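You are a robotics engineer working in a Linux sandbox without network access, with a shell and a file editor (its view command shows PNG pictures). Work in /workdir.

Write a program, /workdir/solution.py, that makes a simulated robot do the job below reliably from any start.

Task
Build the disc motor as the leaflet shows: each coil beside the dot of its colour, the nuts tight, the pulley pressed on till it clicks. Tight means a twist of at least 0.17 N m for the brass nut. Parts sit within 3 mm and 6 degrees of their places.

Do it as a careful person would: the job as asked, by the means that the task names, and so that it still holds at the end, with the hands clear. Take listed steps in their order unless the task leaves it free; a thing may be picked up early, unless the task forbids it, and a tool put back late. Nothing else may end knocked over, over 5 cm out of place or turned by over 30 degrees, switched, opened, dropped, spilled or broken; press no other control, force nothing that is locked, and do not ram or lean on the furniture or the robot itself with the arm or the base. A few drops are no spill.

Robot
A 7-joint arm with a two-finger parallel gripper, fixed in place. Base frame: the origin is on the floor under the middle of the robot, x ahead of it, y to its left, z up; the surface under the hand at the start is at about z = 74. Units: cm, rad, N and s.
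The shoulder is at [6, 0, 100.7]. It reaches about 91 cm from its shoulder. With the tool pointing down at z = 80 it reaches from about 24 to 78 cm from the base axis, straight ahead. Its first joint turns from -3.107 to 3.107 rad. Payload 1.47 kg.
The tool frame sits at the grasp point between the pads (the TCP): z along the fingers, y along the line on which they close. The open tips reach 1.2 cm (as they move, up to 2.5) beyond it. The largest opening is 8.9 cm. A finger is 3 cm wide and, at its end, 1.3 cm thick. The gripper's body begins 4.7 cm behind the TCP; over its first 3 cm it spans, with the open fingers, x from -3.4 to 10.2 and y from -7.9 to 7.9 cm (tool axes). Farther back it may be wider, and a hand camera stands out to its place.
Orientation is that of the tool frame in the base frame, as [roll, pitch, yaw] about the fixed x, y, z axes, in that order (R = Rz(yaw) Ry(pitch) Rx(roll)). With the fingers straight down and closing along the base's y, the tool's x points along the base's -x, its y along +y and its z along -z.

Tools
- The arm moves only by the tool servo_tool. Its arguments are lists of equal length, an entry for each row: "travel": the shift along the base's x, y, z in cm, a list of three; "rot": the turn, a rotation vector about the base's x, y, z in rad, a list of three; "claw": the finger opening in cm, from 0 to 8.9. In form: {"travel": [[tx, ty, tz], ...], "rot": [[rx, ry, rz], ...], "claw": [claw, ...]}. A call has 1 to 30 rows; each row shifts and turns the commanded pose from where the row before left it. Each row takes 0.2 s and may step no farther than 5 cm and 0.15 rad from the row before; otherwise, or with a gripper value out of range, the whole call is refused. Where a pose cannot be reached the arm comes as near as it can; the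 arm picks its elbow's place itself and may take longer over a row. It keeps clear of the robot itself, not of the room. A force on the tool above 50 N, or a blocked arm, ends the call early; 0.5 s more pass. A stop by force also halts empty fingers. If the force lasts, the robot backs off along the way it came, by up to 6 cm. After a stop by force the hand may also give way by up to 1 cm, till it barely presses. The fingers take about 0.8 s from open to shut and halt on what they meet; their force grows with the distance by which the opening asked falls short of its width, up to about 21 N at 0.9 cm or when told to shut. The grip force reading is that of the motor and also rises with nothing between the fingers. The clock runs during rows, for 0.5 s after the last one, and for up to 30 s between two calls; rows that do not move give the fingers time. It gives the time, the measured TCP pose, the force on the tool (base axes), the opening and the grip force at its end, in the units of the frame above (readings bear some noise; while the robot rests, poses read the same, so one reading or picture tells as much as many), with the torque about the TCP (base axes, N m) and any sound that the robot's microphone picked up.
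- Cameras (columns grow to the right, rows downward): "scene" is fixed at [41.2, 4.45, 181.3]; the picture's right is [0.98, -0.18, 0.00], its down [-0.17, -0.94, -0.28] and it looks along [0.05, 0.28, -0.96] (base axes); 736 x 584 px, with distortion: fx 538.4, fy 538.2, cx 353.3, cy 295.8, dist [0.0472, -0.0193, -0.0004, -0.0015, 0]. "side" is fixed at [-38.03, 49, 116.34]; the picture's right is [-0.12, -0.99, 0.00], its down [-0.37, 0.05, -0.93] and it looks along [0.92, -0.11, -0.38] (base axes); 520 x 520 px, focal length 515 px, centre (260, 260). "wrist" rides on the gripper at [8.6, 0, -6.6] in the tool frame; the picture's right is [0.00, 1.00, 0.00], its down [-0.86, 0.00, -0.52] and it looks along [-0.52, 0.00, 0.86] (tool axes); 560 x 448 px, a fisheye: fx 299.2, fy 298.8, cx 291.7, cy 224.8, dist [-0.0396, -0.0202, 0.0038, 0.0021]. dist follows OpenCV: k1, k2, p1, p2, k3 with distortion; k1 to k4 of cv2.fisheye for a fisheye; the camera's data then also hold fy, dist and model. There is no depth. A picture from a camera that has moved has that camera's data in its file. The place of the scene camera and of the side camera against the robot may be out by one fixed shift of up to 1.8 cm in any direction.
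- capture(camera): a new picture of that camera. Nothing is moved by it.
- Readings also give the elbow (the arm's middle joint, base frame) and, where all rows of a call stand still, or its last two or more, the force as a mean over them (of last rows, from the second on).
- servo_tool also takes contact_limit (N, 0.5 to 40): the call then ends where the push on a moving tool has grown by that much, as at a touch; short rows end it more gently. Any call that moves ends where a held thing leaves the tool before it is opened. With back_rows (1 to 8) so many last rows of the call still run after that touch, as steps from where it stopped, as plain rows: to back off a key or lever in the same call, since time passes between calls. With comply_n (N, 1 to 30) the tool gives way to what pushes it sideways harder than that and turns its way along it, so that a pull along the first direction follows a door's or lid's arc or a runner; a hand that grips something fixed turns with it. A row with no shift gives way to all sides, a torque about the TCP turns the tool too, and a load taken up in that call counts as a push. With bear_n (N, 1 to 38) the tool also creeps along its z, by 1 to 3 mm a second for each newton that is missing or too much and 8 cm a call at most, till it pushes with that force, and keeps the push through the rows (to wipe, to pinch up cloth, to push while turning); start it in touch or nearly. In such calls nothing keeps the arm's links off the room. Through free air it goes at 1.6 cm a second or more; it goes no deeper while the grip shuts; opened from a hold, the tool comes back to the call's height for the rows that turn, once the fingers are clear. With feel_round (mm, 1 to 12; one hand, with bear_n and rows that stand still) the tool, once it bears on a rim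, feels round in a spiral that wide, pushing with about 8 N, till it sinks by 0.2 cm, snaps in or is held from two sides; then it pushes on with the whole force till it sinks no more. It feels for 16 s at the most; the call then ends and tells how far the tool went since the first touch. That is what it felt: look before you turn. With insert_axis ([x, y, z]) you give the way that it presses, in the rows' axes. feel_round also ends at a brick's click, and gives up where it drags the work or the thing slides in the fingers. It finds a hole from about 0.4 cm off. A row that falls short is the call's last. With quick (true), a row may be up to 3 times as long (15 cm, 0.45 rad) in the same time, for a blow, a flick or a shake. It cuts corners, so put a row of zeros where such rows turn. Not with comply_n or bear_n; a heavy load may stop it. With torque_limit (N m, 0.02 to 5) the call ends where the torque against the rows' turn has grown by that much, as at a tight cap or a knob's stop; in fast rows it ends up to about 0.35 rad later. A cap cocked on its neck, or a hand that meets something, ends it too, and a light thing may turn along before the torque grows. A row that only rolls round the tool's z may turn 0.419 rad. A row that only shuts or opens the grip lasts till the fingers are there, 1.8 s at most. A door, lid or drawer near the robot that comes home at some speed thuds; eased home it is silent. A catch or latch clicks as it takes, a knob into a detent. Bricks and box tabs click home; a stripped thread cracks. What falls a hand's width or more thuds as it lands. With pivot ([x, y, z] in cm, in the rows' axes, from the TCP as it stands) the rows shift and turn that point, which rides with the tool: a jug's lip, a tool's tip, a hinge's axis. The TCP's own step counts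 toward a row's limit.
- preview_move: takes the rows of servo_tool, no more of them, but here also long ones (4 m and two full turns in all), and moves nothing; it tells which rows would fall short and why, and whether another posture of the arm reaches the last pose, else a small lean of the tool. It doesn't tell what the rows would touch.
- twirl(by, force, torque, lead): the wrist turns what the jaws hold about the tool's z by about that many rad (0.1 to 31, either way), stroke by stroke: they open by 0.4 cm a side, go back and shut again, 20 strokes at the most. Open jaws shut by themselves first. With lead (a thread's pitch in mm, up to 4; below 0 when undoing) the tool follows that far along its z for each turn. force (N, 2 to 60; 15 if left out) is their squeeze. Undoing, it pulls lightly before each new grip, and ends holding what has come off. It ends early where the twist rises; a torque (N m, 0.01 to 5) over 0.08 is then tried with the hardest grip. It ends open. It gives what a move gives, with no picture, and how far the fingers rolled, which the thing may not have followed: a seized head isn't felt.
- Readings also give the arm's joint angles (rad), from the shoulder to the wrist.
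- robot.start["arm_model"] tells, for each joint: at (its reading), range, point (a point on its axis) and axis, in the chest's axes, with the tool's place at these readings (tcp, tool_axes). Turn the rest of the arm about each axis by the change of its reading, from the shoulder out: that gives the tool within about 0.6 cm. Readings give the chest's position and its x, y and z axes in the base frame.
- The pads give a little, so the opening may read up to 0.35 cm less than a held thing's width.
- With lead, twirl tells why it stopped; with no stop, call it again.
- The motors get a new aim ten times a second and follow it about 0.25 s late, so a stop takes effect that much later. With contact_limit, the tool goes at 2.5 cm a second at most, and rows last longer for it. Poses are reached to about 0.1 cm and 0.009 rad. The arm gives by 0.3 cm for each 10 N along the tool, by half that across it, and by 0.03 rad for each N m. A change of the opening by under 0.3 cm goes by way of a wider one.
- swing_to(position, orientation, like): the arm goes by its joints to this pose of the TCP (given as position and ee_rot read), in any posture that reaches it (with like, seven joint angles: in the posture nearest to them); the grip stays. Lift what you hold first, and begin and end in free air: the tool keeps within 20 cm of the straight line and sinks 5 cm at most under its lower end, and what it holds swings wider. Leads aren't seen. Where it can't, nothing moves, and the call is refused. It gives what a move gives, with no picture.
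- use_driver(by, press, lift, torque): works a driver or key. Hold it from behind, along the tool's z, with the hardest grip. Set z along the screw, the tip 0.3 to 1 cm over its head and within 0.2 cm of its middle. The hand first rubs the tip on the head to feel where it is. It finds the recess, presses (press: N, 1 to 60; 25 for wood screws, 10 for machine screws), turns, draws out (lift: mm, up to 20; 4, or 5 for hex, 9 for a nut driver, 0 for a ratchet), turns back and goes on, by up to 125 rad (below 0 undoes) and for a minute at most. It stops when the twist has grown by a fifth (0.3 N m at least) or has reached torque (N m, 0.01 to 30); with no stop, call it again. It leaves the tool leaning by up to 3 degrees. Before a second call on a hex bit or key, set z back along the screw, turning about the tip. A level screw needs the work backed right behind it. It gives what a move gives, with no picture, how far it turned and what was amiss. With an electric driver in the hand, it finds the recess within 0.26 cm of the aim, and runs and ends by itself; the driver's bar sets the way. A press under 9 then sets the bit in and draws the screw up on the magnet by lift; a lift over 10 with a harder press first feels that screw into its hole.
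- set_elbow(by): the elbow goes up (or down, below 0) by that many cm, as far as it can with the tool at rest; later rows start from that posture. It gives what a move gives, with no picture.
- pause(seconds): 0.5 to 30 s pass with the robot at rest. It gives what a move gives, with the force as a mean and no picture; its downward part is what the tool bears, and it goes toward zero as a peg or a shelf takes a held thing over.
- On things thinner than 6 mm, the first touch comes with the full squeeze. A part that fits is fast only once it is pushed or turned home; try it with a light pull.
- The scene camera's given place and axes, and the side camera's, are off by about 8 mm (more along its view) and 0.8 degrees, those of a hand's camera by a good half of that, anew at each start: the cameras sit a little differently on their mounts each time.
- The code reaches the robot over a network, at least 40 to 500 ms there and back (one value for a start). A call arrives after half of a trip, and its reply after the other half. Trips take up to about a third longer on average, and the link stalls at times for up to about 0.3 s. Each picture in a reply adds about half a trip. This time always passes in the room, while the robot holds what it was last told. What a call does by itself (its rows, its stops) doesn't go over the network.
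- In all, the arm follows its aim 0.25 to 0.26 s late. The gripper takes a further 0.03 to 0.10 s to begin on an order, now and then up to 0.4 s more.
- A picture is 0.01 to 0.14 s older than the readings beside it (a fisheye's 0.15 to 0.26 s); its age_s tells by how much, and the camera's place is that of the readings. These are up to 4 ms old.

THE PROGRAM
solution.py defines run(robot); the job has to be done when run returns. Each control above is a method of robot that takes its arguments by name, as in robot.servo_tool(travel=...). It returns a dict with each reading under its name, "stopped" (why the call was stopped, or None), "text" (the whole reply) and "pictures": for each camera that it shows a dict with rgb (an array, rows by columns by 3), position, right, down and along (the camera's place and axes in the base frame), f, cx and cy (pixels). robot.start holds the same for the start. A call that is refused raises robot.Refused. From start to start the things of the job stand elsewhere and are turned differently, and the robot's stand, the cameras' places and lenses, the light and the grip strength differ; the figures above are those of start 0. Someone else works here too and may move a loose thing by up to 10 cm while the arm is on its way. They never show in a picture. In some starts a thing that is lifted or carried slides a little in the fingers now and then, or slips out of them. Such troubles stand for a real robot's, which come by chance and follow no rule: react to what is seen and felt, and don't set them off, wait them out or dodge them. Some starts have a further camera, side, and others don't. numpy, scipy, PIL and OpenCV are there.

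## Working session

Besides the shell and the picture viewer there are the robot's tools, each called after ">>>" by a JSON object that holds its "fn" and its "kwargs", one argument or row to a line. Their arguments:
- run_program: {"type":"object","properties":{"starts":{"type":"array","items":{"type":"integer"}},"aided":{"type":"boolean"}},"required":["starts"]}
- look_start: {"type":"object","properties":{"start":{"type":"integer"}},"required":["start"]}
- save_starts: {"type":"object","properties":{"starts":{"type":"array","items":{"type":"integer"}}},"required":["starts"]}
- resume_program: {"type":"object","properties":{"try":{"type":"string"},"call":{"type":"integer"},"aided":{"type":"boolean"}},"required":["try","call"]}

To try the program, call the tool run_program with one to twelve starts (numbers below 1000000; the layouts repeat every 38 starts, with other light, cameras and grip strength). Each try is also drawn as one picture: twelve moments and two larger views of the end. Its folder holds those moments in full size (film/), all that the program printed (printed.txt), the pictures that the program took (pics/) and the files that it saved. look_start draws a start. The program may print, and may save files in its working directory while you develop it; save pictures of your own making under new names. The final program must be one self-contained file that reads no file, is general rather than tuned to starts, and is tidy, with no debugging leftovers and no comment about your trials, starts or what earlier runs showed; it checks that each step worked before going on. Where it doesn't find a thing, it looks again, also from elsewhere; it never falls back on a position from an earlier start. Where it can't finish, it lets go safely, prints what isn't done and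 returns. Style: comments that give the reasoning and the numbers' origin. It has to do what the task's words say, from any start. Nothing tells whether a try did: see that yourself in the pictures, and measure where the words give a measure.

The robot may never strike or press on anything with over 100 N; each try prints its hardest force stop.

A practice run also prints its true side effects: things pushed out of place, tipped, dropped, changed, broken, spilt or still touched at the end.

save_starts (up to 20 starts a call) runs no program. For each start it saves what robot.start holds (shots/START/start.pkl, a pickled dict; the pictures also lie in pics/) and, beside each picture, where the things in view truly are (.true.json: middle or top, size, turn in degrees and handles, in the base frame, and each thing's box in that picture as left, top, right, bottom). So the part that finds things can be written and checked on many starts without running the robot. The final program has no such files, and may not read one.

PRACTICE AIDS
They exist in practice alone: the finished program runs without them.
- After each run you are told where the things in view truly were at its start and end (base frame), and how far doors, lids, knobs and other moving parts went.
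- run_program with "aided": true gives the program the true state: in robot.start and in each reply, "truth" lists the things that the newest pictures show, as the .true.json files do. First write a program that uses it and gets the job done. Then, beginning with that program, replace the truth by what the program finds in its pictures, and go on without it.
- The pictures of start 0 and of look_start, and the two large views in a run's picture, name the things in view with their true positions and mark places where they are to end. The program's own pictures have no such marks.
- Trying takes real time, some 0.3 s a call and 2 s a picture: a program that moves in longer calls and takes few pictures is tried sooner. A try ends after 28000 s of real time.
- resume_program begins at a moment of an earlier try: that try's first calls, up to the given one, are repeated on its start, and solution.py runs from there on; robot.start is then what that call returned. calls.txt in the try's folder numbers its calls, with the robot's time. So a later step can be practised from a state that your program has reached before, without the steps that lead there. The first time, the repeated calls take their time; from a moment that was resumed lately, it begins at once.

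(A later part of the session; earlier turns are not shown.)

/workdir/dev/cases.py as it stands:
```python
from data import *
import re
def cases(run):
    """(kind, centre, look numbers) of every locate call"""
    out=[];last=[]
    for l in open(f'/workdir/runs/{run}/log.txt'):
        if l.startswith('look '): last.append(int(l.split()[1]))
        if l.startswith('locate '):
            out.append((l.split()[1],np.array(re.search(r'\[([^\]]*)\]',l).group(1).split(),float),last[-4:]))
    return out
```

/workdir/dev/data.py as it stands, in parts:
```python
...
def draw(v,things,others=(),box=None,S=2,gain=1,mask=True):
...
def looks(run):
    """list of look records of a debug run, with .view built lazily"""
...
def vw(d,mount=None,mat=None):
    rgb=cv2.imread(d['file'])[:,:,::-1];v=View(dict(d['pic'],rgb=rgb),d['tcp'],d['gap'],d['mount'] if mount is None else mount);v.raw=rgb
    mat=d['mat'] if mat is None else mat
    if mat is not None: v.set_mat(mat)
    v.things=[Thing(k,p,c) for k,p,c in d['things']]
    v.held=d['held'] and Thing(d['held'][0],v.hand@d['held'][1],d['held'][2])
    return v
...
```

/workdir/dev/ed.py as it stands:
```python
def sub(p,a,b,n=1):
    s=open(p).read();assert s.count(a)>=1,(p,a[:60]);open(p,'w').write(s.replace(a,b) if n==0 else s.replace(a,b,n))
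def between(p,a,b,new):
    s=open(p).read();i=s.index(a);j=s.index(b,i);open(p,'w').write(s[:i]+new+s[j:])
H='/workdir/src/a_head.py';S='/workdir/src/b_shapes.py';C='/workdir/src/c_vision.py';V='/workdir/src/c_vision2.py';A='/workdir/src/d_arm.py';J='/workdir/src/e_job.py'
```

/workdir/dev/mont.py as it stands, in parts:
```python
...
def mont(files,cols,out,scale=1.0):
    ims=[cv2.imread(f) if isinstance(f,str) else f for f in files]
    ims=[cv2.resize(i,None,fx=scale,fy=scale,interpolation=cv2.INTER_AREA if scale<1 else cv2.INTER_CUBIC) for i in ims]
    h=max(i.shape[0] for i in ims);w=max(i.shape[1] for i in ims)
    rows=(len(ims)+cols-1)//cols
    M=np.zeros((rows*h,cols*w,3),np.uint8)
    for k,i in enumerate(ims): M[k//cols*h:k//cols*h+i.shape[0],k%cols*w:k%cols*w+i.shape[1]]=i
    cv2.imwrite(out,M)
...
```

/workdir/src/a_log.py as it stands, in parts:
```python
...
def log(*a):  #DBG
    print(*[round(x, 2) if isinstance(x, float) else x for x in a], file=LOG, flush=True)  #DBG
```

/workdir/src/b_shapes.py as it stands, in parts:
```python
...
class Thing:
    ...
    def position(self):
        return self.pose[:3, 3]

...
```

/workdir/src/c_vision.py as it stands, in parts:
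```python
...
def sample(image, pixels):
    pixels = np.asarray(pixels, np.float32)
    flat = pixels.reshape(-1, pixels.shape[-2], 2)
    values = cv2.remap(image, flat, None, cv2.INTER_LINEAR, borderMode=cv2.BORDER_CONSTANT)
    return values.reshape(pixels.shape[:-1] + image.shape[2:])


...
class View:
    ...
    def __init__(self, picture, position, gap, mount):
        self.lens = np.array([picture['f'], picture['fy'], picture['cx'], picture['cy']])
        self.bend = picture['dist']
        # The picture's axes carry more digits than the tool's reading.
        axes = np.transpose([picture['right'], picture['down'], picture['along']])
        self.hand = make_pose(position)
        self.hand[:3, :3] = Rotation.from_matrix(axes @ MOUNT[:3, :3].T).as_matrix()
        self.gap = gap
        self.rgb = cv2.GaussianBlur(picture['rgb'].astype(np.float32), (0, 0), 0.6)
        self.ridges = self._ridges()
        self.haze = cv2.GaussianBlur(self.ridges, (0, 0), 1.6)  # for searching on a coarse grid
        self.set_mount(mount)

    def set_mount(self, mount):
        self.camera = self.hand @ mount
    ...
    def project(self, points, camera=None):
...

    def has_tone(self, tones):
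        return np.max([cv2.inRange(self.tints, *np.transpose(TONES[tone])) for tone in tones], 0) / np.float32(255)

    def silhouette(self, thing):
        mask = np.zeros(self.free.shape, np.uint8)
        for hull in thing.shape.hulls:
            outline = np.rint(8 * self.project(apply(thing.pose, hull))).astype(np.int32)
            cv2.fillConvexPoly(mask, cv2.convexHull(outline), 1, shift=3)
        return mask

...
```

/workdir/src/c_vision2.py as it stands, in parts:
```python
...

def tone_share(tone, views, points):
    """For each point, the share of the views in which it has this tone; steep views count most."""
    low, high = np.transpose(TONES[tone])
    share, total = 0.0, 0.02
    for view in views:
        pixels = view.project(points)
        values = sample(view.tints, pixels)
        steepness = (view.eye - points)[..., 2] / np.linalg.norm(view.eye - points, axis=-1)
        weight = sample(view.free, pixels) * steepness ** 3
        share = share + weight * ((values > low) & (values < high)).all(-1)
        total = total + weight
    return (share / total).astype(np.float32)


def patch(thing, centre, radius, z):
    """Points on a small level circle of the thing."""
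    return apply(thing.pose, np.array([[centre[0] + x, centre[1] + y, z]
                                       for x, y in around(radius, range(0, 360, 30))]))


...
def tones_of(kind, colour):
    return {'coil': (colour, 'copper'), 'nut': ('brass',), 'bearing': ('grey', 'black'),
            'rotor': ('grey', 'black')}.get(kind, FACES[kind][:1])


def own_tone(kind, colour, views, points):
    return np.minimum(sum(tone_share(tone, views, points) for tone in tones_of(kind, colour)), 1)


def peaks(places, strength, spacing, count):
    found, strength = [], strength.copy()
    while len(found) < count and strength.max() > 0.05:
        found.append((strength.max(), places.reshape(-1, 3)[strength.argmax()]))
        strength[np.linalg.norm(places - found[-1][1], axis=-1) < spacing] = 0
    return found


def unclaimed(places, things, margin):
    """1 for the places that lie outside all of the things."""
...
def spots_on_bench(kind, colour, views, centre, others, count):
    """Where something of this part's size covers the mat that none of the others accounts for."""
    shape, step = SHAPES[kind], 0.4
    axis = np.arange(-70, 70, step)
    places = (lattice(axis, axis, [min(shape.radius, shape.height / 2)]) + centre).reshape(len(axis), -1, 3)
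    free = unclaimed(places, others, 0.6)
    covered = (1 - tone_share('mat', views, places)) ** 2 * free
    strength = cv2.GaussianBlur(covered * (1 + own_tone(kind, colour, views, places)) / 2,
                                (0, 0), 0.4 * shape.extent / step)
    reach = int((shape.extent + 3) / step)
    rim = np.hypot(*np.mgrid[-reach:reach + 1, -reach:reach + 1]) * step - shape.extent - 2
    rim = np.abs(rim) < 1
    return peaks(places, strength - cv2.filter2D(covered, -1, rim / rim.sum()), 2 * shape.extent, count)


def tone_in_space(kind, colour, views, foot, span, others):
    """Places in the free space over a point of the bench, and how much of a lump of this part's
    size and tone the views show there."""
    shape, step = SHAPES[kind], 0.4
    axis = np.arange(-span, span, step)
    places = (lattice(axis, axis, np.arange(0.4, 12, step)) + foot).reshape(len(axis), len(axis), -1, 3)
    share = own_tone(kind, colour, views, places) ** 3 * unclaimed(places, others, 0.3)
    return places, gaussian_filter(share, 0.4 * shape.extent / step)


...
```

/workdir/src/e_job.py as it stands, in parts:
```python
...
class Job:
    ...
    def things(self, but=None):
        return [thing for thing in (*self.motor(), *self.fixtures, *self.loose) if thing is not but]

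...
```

```bash
cd /workdir/dev && cat > t17.py <<'E'
from cases import *
ims=[]
L=looks('016_start1');n=0;lines=open(f'/workdir/runs/016_start1/log.txt').read().split('\n');want=[]
for k,l in enumerate(lines):
    if l.startswith('look '): n=int(l.split()[1])
    if n>=118 and l.startswith(('stator','VERIFY','SEAT','TROUBLE','EXAM')): print(n,l[:90])
    if n>=118 and l.startswith('stator'): want.append(n)
for n in want[:2]+want[-2:]:
    v=vw(L[n]);ims.append(draw(v,v.things[:1],v.things,S=1.2))
mont(ims,2,'/workdir/v/a.png')
E
python3 t17.py
```

```text
120 stator 0.46 [-0.05  0.03  0.  ] 0.06
121 stator 0.17 [-0.03  1.03  0.  ] -0.41
121 TROUBLE the stator is not where it was at 1038.5
136 EXAMINED nut 0.25 0.43291336  [ 66.39 -16.82  75.  ] lean 85.86
144 EXAMINED nut 0.35 0.6787128  [42.42 19.7  83.54] lean 178.34
144 SEAT nut None
146 TROUBLE the nut slipped out of the fingers at 1230.3
165 EXAMINED nut 0.63 0.6688731  [42.37 19.47 82.69] lean 1.19
165 SEAT nut None
168 stator 0.14 [-0.05  1.13  0.  ] -0.5
168 TROUBLE the stator is not where it was at 1376.5
183 EXAMINED nut 0.25 0.4329146  [ 66.37 -16.8   75.02] lean 86.79
191 EXAMINED nut 0.62 0.66968  [42.38 19.47 82.68] lean 1.3
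191 SEAT nut None
194 stator 0.26 [-0.   -0.02  0.  ] -0.24
194 VERIFY nut 0.5 0.52 [ 0.04 -0.04 -0.02] [-0.13  0.12]
194 SEAT nut None
197 stator 0.61 [ 0.05 -0.05  0.  ] 0.22
198 stator 0.47 [ 0.   -0.01  0.  ] 0.08
198 VERIFY nut 0.5 0.53 [-0.03  0.02  0.03] [0.01 0.13]
198 SEAT pulley None
201 stator 0.65 [-0.04  0.02  0.  ] -0.0
202 stator 0.65 [ 0.01 -0.02  0.  ] 0.02
202 VERIFY pulley 0.46 0.56 [ 0.03  0.03 -0.01] [0.12 0.29]
```

View /workdir/v/a.png

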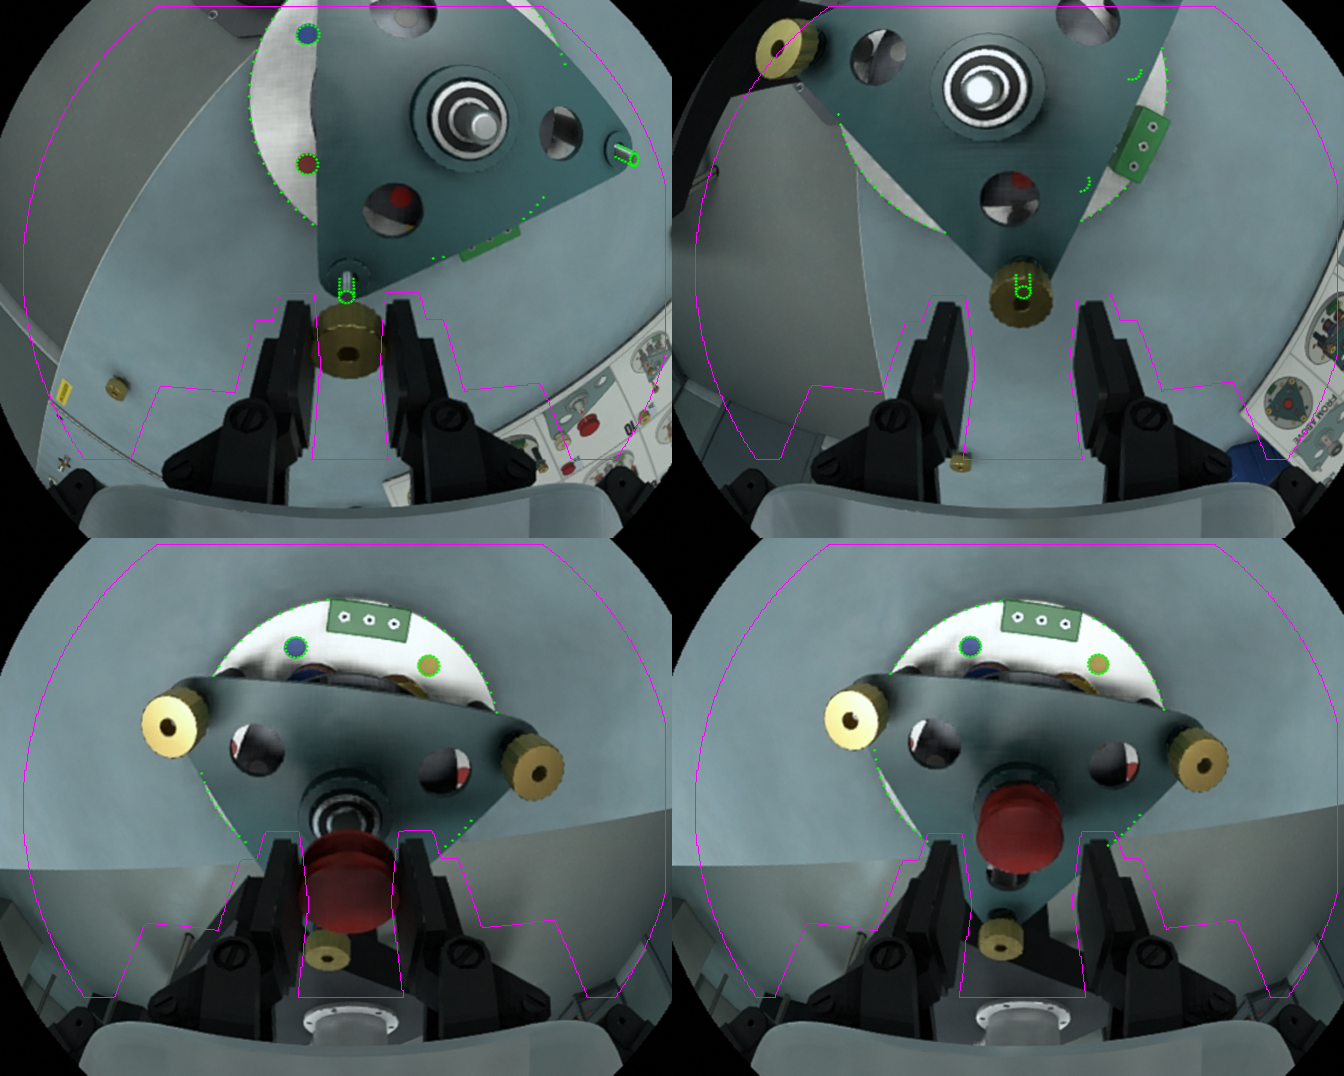

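```bash
cd /workdir/dev && python3 - <<'E'
from ed import *
sub(C,"""        self.set_mount(mount)

    def set_mount""","""        self.news = np.ones(self.rgb.shape[:2], np.float32)
        self.set_mount(mount)

    def set_mount""")
sub(C,"""    def has_tone(self""","""    def set_news(self, earlier):
        \"\"\"Mark what has changed since a picture from the same place, to within 2 pixels.\"\"\"
        near = np.ones((5, 5), np.uint8)
        excess = np.maximum(self.tints - cv2.dilate(earlier.tints, near), cv2.erode(earlier.tints, near) - self.tints)
        self.news = (excess > [0.05, 0.05, 0.15]).any(2).astype(np.float32)

    def has_tone(self""")
between(V,"def tone_share(","def patch(",'''def share_of(images, views, points, doubt=0.02):
    """For each point, the mean of the views' images where they show it. Steep views count most;
    doubt is the weight of one more view that shows nothing."""
    total, weights = 0.0, doubt
    for image, view in zip(images, views):
        pixels = view.project(points)
        steepness = (view.eye - points)[..., 2] / np.linalg.norm(view.eye - points, axis=-1)
        weight = sample(view.free, pixels) * steepness ** 3
        total, weights = total + weight * sample(image, pixels), weights + weight
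    return (total / weights).astype(np.float32)


def tone_share(tone, views, points):
    return share_of([view.has_tone([tone]) for view in views], views, points)


''')
between(V,"def own_tone(","def peaks(",'''def traces(kind, colour, view, others):
    """1 where the picture newly has the part's tone; 0.5 if a known thing there has it too."""
    tones = tones_of(kind, colour)
    known = np.zeros(view.free.shape, np.uint8)
    for other in others:
        if other.kind != 'stator' and set(tones) & set(tones_of(other.kind, other.colour)):
            known |= view.silhouette(other)
    return view.has_tone(tones) * view.news * (1 - np.float32(0.5) * cv2.dilate(known, np.ones((5, 5), np.uint8)))


''')
between(V,"    covered = (1 - tone_share('mat'","    reach = int(","""    covered = share_of([(1 - view.has_tone(['mat'])) * view.news for view in views], views, places) ** 2 * free
    toned = share_of([traces(kind, colour, view, others) for view in views], views, places)
    strength = cv2.GaussianBlur(covered * (1 + toned) / 2, (0, 0), 0.4 * shape.extent / step)
""")
sub(V,"""    share = own_tone(kind, colour, views, places) ** 3 * unclaimed(places, others, 0.3)
    return places, gaussian_filter(share, 0.4 * shape.extent / step)
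""","""    share = share_of([traces(kind, colour, view, others) for view in views], views, places, doubt=0.2)
    return places, gaussian_filter(share ** 3 * unclaimed(places, others, 0.2), 0.4 * shape.extent / step)
""")
sub(V,"strength.max() > 0.05:","strength.max() > 0.01:")
E
cat > t18.py <<'E'
from cases import *
def fans(L):
    out=[];cur=[]
    for i,d in enumerate(L[1:],1):
        if abs(d['tcp'][2]-103)<.3 and d['gap']>8.5 and d['pic']['along'][2]<-.99: cur.append(i)
        elif cur: out.append(cur);cur=[]
    return out+[cur]*bool(cur)
if __name__=='__main__':
  ims=[]
  for run,kind,col,true in [('016_start16','bearing',None,(42.9,20.1,76.4)),('016_start17','shaft',None,(50.8,29.5,76.6)),('016_start20','shaft',None,(42.9,-.4,80))]:
    L=looks(run);F=fans(L);last=L[F[-1][-1]] if F[-1] else None
    m=L[20]['mount'];mat=L[20]['mat'];ref=[vw(L[n],m,mat) for n in F[0]]
    f=[f for f in F[1:] if len(f)>8 and min(np.linalg.norm(L[f[0]]['tcp']-r.hand[:3,3]) for r in ref)<.5][-1]
    V=[vw(L[n]) for n in f];th=V[0].things
    for v in V:
        r=min(ref,key=lambda r:np.linalg.norm(r.eye-v.eye));v.set_news(r)
    centre=np.array([*np.mean([v.eye[:2] for v in V],0),th[0].position[2]])
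    t0=time.time();print(run,true,[(round(float(s),2),p.round(1)) for s,p in spots_on_bench(kind,col,V,centre,th,5)],time.time()-t0)
    print('  motor',[(round(float(s),2),p.round(1)) for s,p in peaks(*tone_in_space(kind,col,V,th[0].position,13,th),2,4)])
    v=min(V,key=lambda v:np.linalg.norm(v.eye-true));p=v.project(np.array(true))
    for im in (v.raw[:,:,::-1].copy(),cv2.cvtColor((v.news*255).astype('u1'),8),cv2.cvtColor((traces(kind,col,v,th)*255).astype('u1'),8)): ims.append(cv2.resize(cv2.getRectSubPix(im,(400,300),(float(p[0]),float(p[1]))),None,fx=1.1,fy=1.1))
  mont(ims,3,'/workdir/v/a.png')
E
python3 t18.py | sed -E 's/array\(|\)//g; s/  */ /g'
```

```text
016_start16 (42.9, 20.1, 76.4 [(0.04, [35.1, -1.4, 74.6], (0.03, [51.5, 86.2, 74.6], (0.01, [29.5, 16.6, 74.6]] 0.957514762878418
 motor [(0.25, [42.4, 19.9, 77.2], (0.1, [44. , 21.1, 77.2], (0.09, [42.8, 19.5, 79.2], (0.08, [42.4, 21.5, 78.4]]
016_start17 (50.8, 29.5, 76.6 [(0.06, [103.9, 35.1, 74.9], (0.04, [49.9, 32.3, 74.9], (0.03, [72.7, 73.1, 74.9], (0.02, [108.3, 46.3, 74.9], (0.02, [71.5, 58.7, 74.9]] 0.8642163276672363
 motor [(0.04, [49.7, 31.4, 76.8], (0.03, [49.7, 31.8, 74.8], (0.03, [49.7, 30.2, 78.4], (0.03, [49.3, 33.4, 76.4]]
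016_start20 (42.9, -0.4, 80 [] 0.657843828201294
 motor [(0.09, [43.2, -5.4, 78.4], (0.08, [43.2, -5.4, 80.4], (0.07, [43.2, -5.4, 76.4], (0.06, [43.2, -3.4, 78.4]]
```

View /workdir/v/a.png

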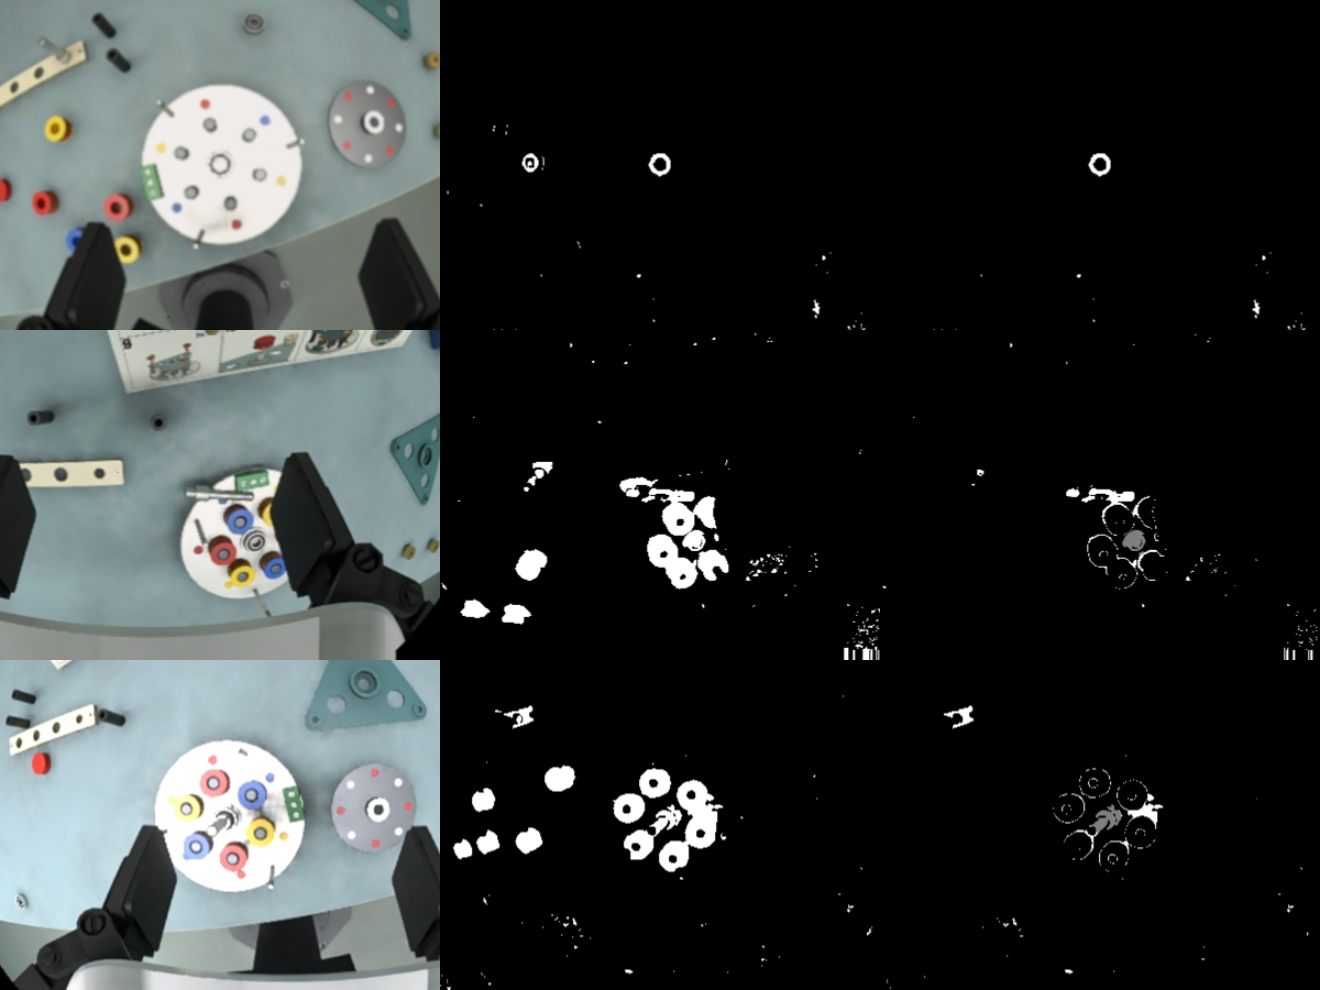

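```bash
cd /workdir && wc -l src/*.py && ls dev runs
```

```text
   57 src/a_head.py
    5 src/a_log.py
  146 src/b_shapes.py
  251 src/c_vision.py
  311 src/c_vision2.py
  228 src/d_arm.py
  803 src/e_job.py
    4 src/f_test.py
 1805 total
dev:
ba.py
base.py
build.sh
cal9.pkl
cases.py
data.py
dims.py
ed.py
f_right.py
fitc.py
geo.py
lay.py
leaf.py
lg.sh
lg2.sh
mktest.py
mont.py
prof.py
refine.py
sh.sh
t.py
t10.py
t11.py
t12.py
t13.py
t14.py
t15.py
t16.py
t17.py
t18.py
t2.py
t3.py
t4.py
t5.py
t6.py
t7.py
t8.py
t9.py
x0.npy

runs:
003_start0
004_start0
005_start0
006_start0
007_start0
008_start0
009_start1
009_start14
009_start22
009_start25
009_start34
009_start4
010_start25
010_start34
011_start0
011_start18
011_start25
012_start0
013_start10
013_start11
013_start12
013_start2
013_start25
013_start3
013_start33
013_start5
013_start6
013_start7
013_start8
013_start9
014_start12
014_start2
014_start5
014_start9
015_start10
015_start3
015_start5
015_start8
016_start1
016_start13
016_start15
016_start16
016_start17
016_start19
016_start20
016_start21
016_start25
016_start34
```

```bash
cd /workdir && cat src/a_head.py src/a_log.py src/b_shapes.py
```

```text
"""Assemble the disc motor with a 7-joint arm, a parallel gripper and the wrist camera.

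Units are cm, rad, N and s. A pose is a 4 x 4 matrix in the base frame.
"""
from collections import Counter, namedtuple
from itertools import product

import cv2
import numpy as np
from scipy.ndimage import gaussian_filter
from scipy.optimize import least_squares
from scipy.spatial import cKDTree
from scipy.spatial.transform import Rotation

TAU = 2 * np.pi
UP = np.array([0.0, 0.0, 1.0])


# ---------------------------------------------------------------- geometry

def wrap(angle, period=TAU):
    return (angle + period / 2) % period - period / 2


def heading(angle):
    return np.array([np.cos(angle), np.sin(angle), 0.0])


def make_pose(position=(0, 0, 0), turn=(0, 0, 0)):
    pose = np.eye(4)
    pose[:3, :3] = cv2.Rodrigues(np.array(turn, float))[0]
    pose[:3, 3] = position
    return pose


def apply(pose, points):
    return np.asarray(points, float) @ pose[:3, :3].T + pose[:3, 3]


def yaw_of(pose):
    return np.arctan2(pose[1, 0], pose[0, 0])


def lean_of(pose):
    return np.arccos(np.clip(pose[2, 2], -1, 1))


def nudged(pose, step):
    """The pose shifted by step[:3] and turned about its own origin by step[3:], in base axes."""
    result = make_pose(pose[:3, 3] + step[:3], step[3:])
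    result[:3, :3] = result[:3, :3] @ pose[:3, :3]
    return result


def around(radius, degrees):
    return [tuple(radius * heading(a)[:2]) for a in np.radians(degrees)]

import pickle, time, os  #DBG
np.set_printoptions(precision=2, suppress=True, linewidth=250, legacy='1.25')  #DBG
LOG = None  #DBG
def log(*a):  #DBG
    print(*[round(x, 2) if isinstance(x, float) else x for x in a], file=LOG, flush=True)  #DBG

# ---------------------------------------------------------------- the kit

class Shape:
    """A part as upright cylinders and edges, with the origin under the middle of its foot.

    drums (x, y, radius, bottom, top) are real cylinders and give edges; fill only stands in for
    other matter, which hides things and is in the way. rings (x, y, radius, z) and lines
    (from, to) are further edges.
    """

    def __init__(self, drums=(), rings=(), lines=(), fill=()):
        self.drums = np.array(drums, float).reshape(-1, 5)
        self.solids = np.array([*drums, *fill], float).reshape(-1, 5)
        self.radius = (np.hypot(*self.solids[:, :2].T) + self.solids[:, 2]).max()
        self.height = self.solids[:, 4].max()
        self.middle = self.height / 2 * UP
        self.extent = np.hypot(self.radius, self.height / 2)
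        self.rings = list(rings)  #DBG
        self.hulls = [np.array(self.skin_of(*solid)) for solid in self.solids]
        self.skin = np.vstack(self.hulls)
        points, tangents = [], []
        for x, y, r, z in [*rings, *[(x, y, r, z) for x, y, r, *ends in drums for z in ends]]:
            a = np.linspace(0, TAU, int(np.clip(TAU * r / 0.2, 14, 90)), endpoint=False)
            points.append(np.c_[x + r * np.cos(a), y + r * np.sin(a), np.full(len(a), z)])
            tangents.append(np.c_[-np.sin(a), np.cos(a), 0 * a])
        for start, end in np.array(lines, float).reshape(-1, 2, 3):
            length = np.linalg.norm(end - start)
            points.append(np.linspace(start, end, int(np.clip(length / 0.3, 6, 40))))
            tangents.append(np.tile((end - start) / length, (len(points[-1]), 1)))
        self.points, self.tangents = np.vstack(points), np.vstack(tangents)

    @staticmethod
    def skin_of(x, y, r, bottom, top):
        """Points on a cylinder's side and ends, close enough together that no finger fits between."""
        circles = [(r, z) for z in np.linspace(top, bottom, int((top - bottom) / 1.5) + 2)]
        circles += [(inner, z) for inner in np.arange(0, r - 0.4, 0.8) for z in (bottom, top)]
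        return [(x + dx, y + dy, z) for radius, z in circles
                for dx, dy in around(radius, np.linspace(0, 360, int(10 * radius) + 4)[1:])]

    def edges(self, eye):
        """Edge points and their tangents, with the outlines that the drums show to this eye."""
        points, tangents = [self.points], [self.tangents]
        for x, y, r, bottom, top in self.drums:
            distance = np.hypot(eye[0] - x, eye[1] - y)
            z = np.arange(bottom + 0.15, top - 0.1, 0.25)
            if distance > 1.5 * r:
                for side in (-1, 1):
                    a = np.arctan2(eye[1] - y, eye[0] - x) + side * np.arccos(r / distance)
                    points.append([x, y, 0] + r * heading(a) + np.outer(z, UP))
                    tangents.append(np.tile(UP, (len(z), 1)))
        return np.vstack(points), np.vstack(tangents)

    def hides(self, points, eye):
        """Which points have a solid, shrunk by 0.4 mm, between them and the eye (own frame)."""
        ray = eye - points
        x, y, r, bottom, top = self.solids.T[:, :, None]
        dx, dy = points[:, 0] - x, points[:, 1] - y
        a = ray[:, 0] ** 2 + ray[:, 1] ** 2 + 1e-9
        b = (dx * ray[:, 0] + dy * ray[:, 1]) / a
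        root = np.sqrt(np.maximum(b * b - (dx * dx + dy * dy - (r - 0.04) ** 2) / a, 0))
        rise = ray[:, 2] + 1e-9
        low, high = (bottom + 0.04 - points[:, 2]) / rise, (top - 0.04 - points[:, 2]) / rise
        enter = np.maximum(np.maximum(-b - root, np.minimum(low, high)), 0)
        leave = np.minimum(np.minimum(-b + root, np.maximum(low, high)), 1)
        return (enter < leave).any(0)


POLES = around(4.4, range(0, 360, 60))
DOTS = around(7.1, range(0, 360, 60))
STUDS = around(8.0, (90, 210, 330))
WINDOWS = around(4.6, (90, 210, 330))
DECK = 1.8
RACK_HOLES = (-7.2, -2.4, 2.4, 7.2)

SHAPES = {
    'stator': Shape(
        drums=[*[(*p, 0.68, DECK, 4.25) for p in POLES], *[(*p, 0.29, DECK, 9.0) for p in STUDS]],
        rings=[(0, 0, 9.2, DECK), (0, 0, 1.45, 2.35), *[(*p, 0.57, DECK) for p in DOTS]],
        fill=[(0, 0, 9.2, 0, DECK), (0, 0, 1.85, DECK, 2.3),
              *[(x, -8.1, 1.2, DECK, 3.2) for x in (-1.2, 0, 1.2)]]),  # the terminal block
    'bearing': Shape([(0, 0, 1.39, 0, 1.2)], [(0, 0, r, z) for r in (1.15, 0.82, 0.62) for z in (0, 1.2)]),
    'coil': Shape([(0, 0, 1.59, 0.05, 2.43)], [(0, 0, 0.76, z) for z in (0.05, 2.43)]),
    'shaft': Shape([(0, 0, 0.58, 0.05, 1.1), (0, 0, 0.89, 1.1, 2.68), (0, 0, 0.58, 2.68, 8.1)],
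                   [(0, 0, 0.47, 8.24)]),
    'rotor': Shape([(0, 0, 5.55, 0.05, 0.78), (0, 0, 1.38, 0.78, 2.15)], [(0, 0, 0.7, 2.15)]),
    'sleeve': Shape([(0, 0, 0.78, 0.05, 5.2)], [(0, 0, 0.41, z) for z in (0.05, 5.2)]),
    'plate': Shape(
        drums=[(0, 0, 1.99, 0.45, 1.28), *[(*p, 0.88, 0.45, 0.73) for p in STUDS]],
        rings=[(0, 0, 1.49, 1.22), *[(*p, 1.19, 0.42) for p in WINDOWS],
               *[(*p, 0.38, 0.73) for p in STUDS]],
        lines=[[5.2 * heading(a) + s * heading(a + TAU / 4) + 0.4 * UP for s in (-6.8, 6.8)]
               for a in np.radians((30, 150, 270))],
        fill=[(0, 0, 5.2, 0, 0.4), *[(*p, 2.8, 0, 0.4) for p in around(4.8, (90, 210, 330))],
              *[(*p, 1.2, 0, 0.4) for p in STUDS]]),
    'nut': Shape([(0, 0, 0.7, 0.03, 0.86), (0, 0, 1.22, 0.86, 1.99)], [(0, 0, 0.34, z) for z in (0.03, 1.99)]),
    'pulley': Shape([(0, 0, 1.69, 0.03, 0.33), (0, 0, 1.69, 1.27, 1.59)], [(0, 0, 0.6, 0.03)],
                    fill=[(0, 0, 1.2, 0.33, 1.27)]),
    'rack': Shape(
        rings=[(x, 0, 0.88, 1.15) for x in RACK_HOLES],
        lines=[[(-10, y, 1.15), (10, y, 1.15)] for y in (-1.5, 1.5)]
        + [[(x, -1.4, 1.15), (x, 1.4, 1.15)] for x in (-10.05, 10.05)],
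        fill=[(x, y, 0.75, 0, 1.15) for x in np.linspace(-9.4, 9.4, 24) for y in (-0.8, 0.8)]),
    # A 42 x 30 cm sheet on a stand: its foot runs along x, and it leans back by 31 degrees.
    'leaflet': Shape(
        lines=[[(-21, 0, 0.2), (21, 0, 0.2)], *[[(x, 0, 0.2), (x, 15.45, 25.9)] for x in (-21, 21)]],
        fill=[(x, y, 1.5, 1.66 * y - 2.5, 1.66 * y) for x in np.linspace(-19.5, 19.5, 15)
              for y in np.arange(1.5, 16, 2.0)]),
}

TWO_ENDED = ('bearing', 'coil', 'sleeve')  # the same either way up


class Thing:
    def __init__(self, kind, pose, colour=None):
        self.kind, self.pose, self.colour = kind, pose, colour
        self.shape = SHAPES[kind]
        self.score = 0.0

    @property
    def position(self):
        return self.pose[:3, 3]

    @property
    def middle(self):
        return apply(self.pose, self.shape.middle)

    @property
    def skin(self):
        return apply(self.pose, self.shape.skin)

    @property
    def upright(self):
        return lean_of(self.pose) < 0.08

    def flipped(self):
        return Thing(self.kind, self.pose @ make_pose(2 * self.shape.middle, (np.pi, 0, 0)), self.colour)

    def local(self, points):
        return (points - self.position) @ self.pose[:3, :3]


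def apart(one, other):
    """The level distance between the circles that enclose two things."""
    return np.hypot(*(one.position - other.position)[:2]) - one.shape.radius - other.shape.radius
```

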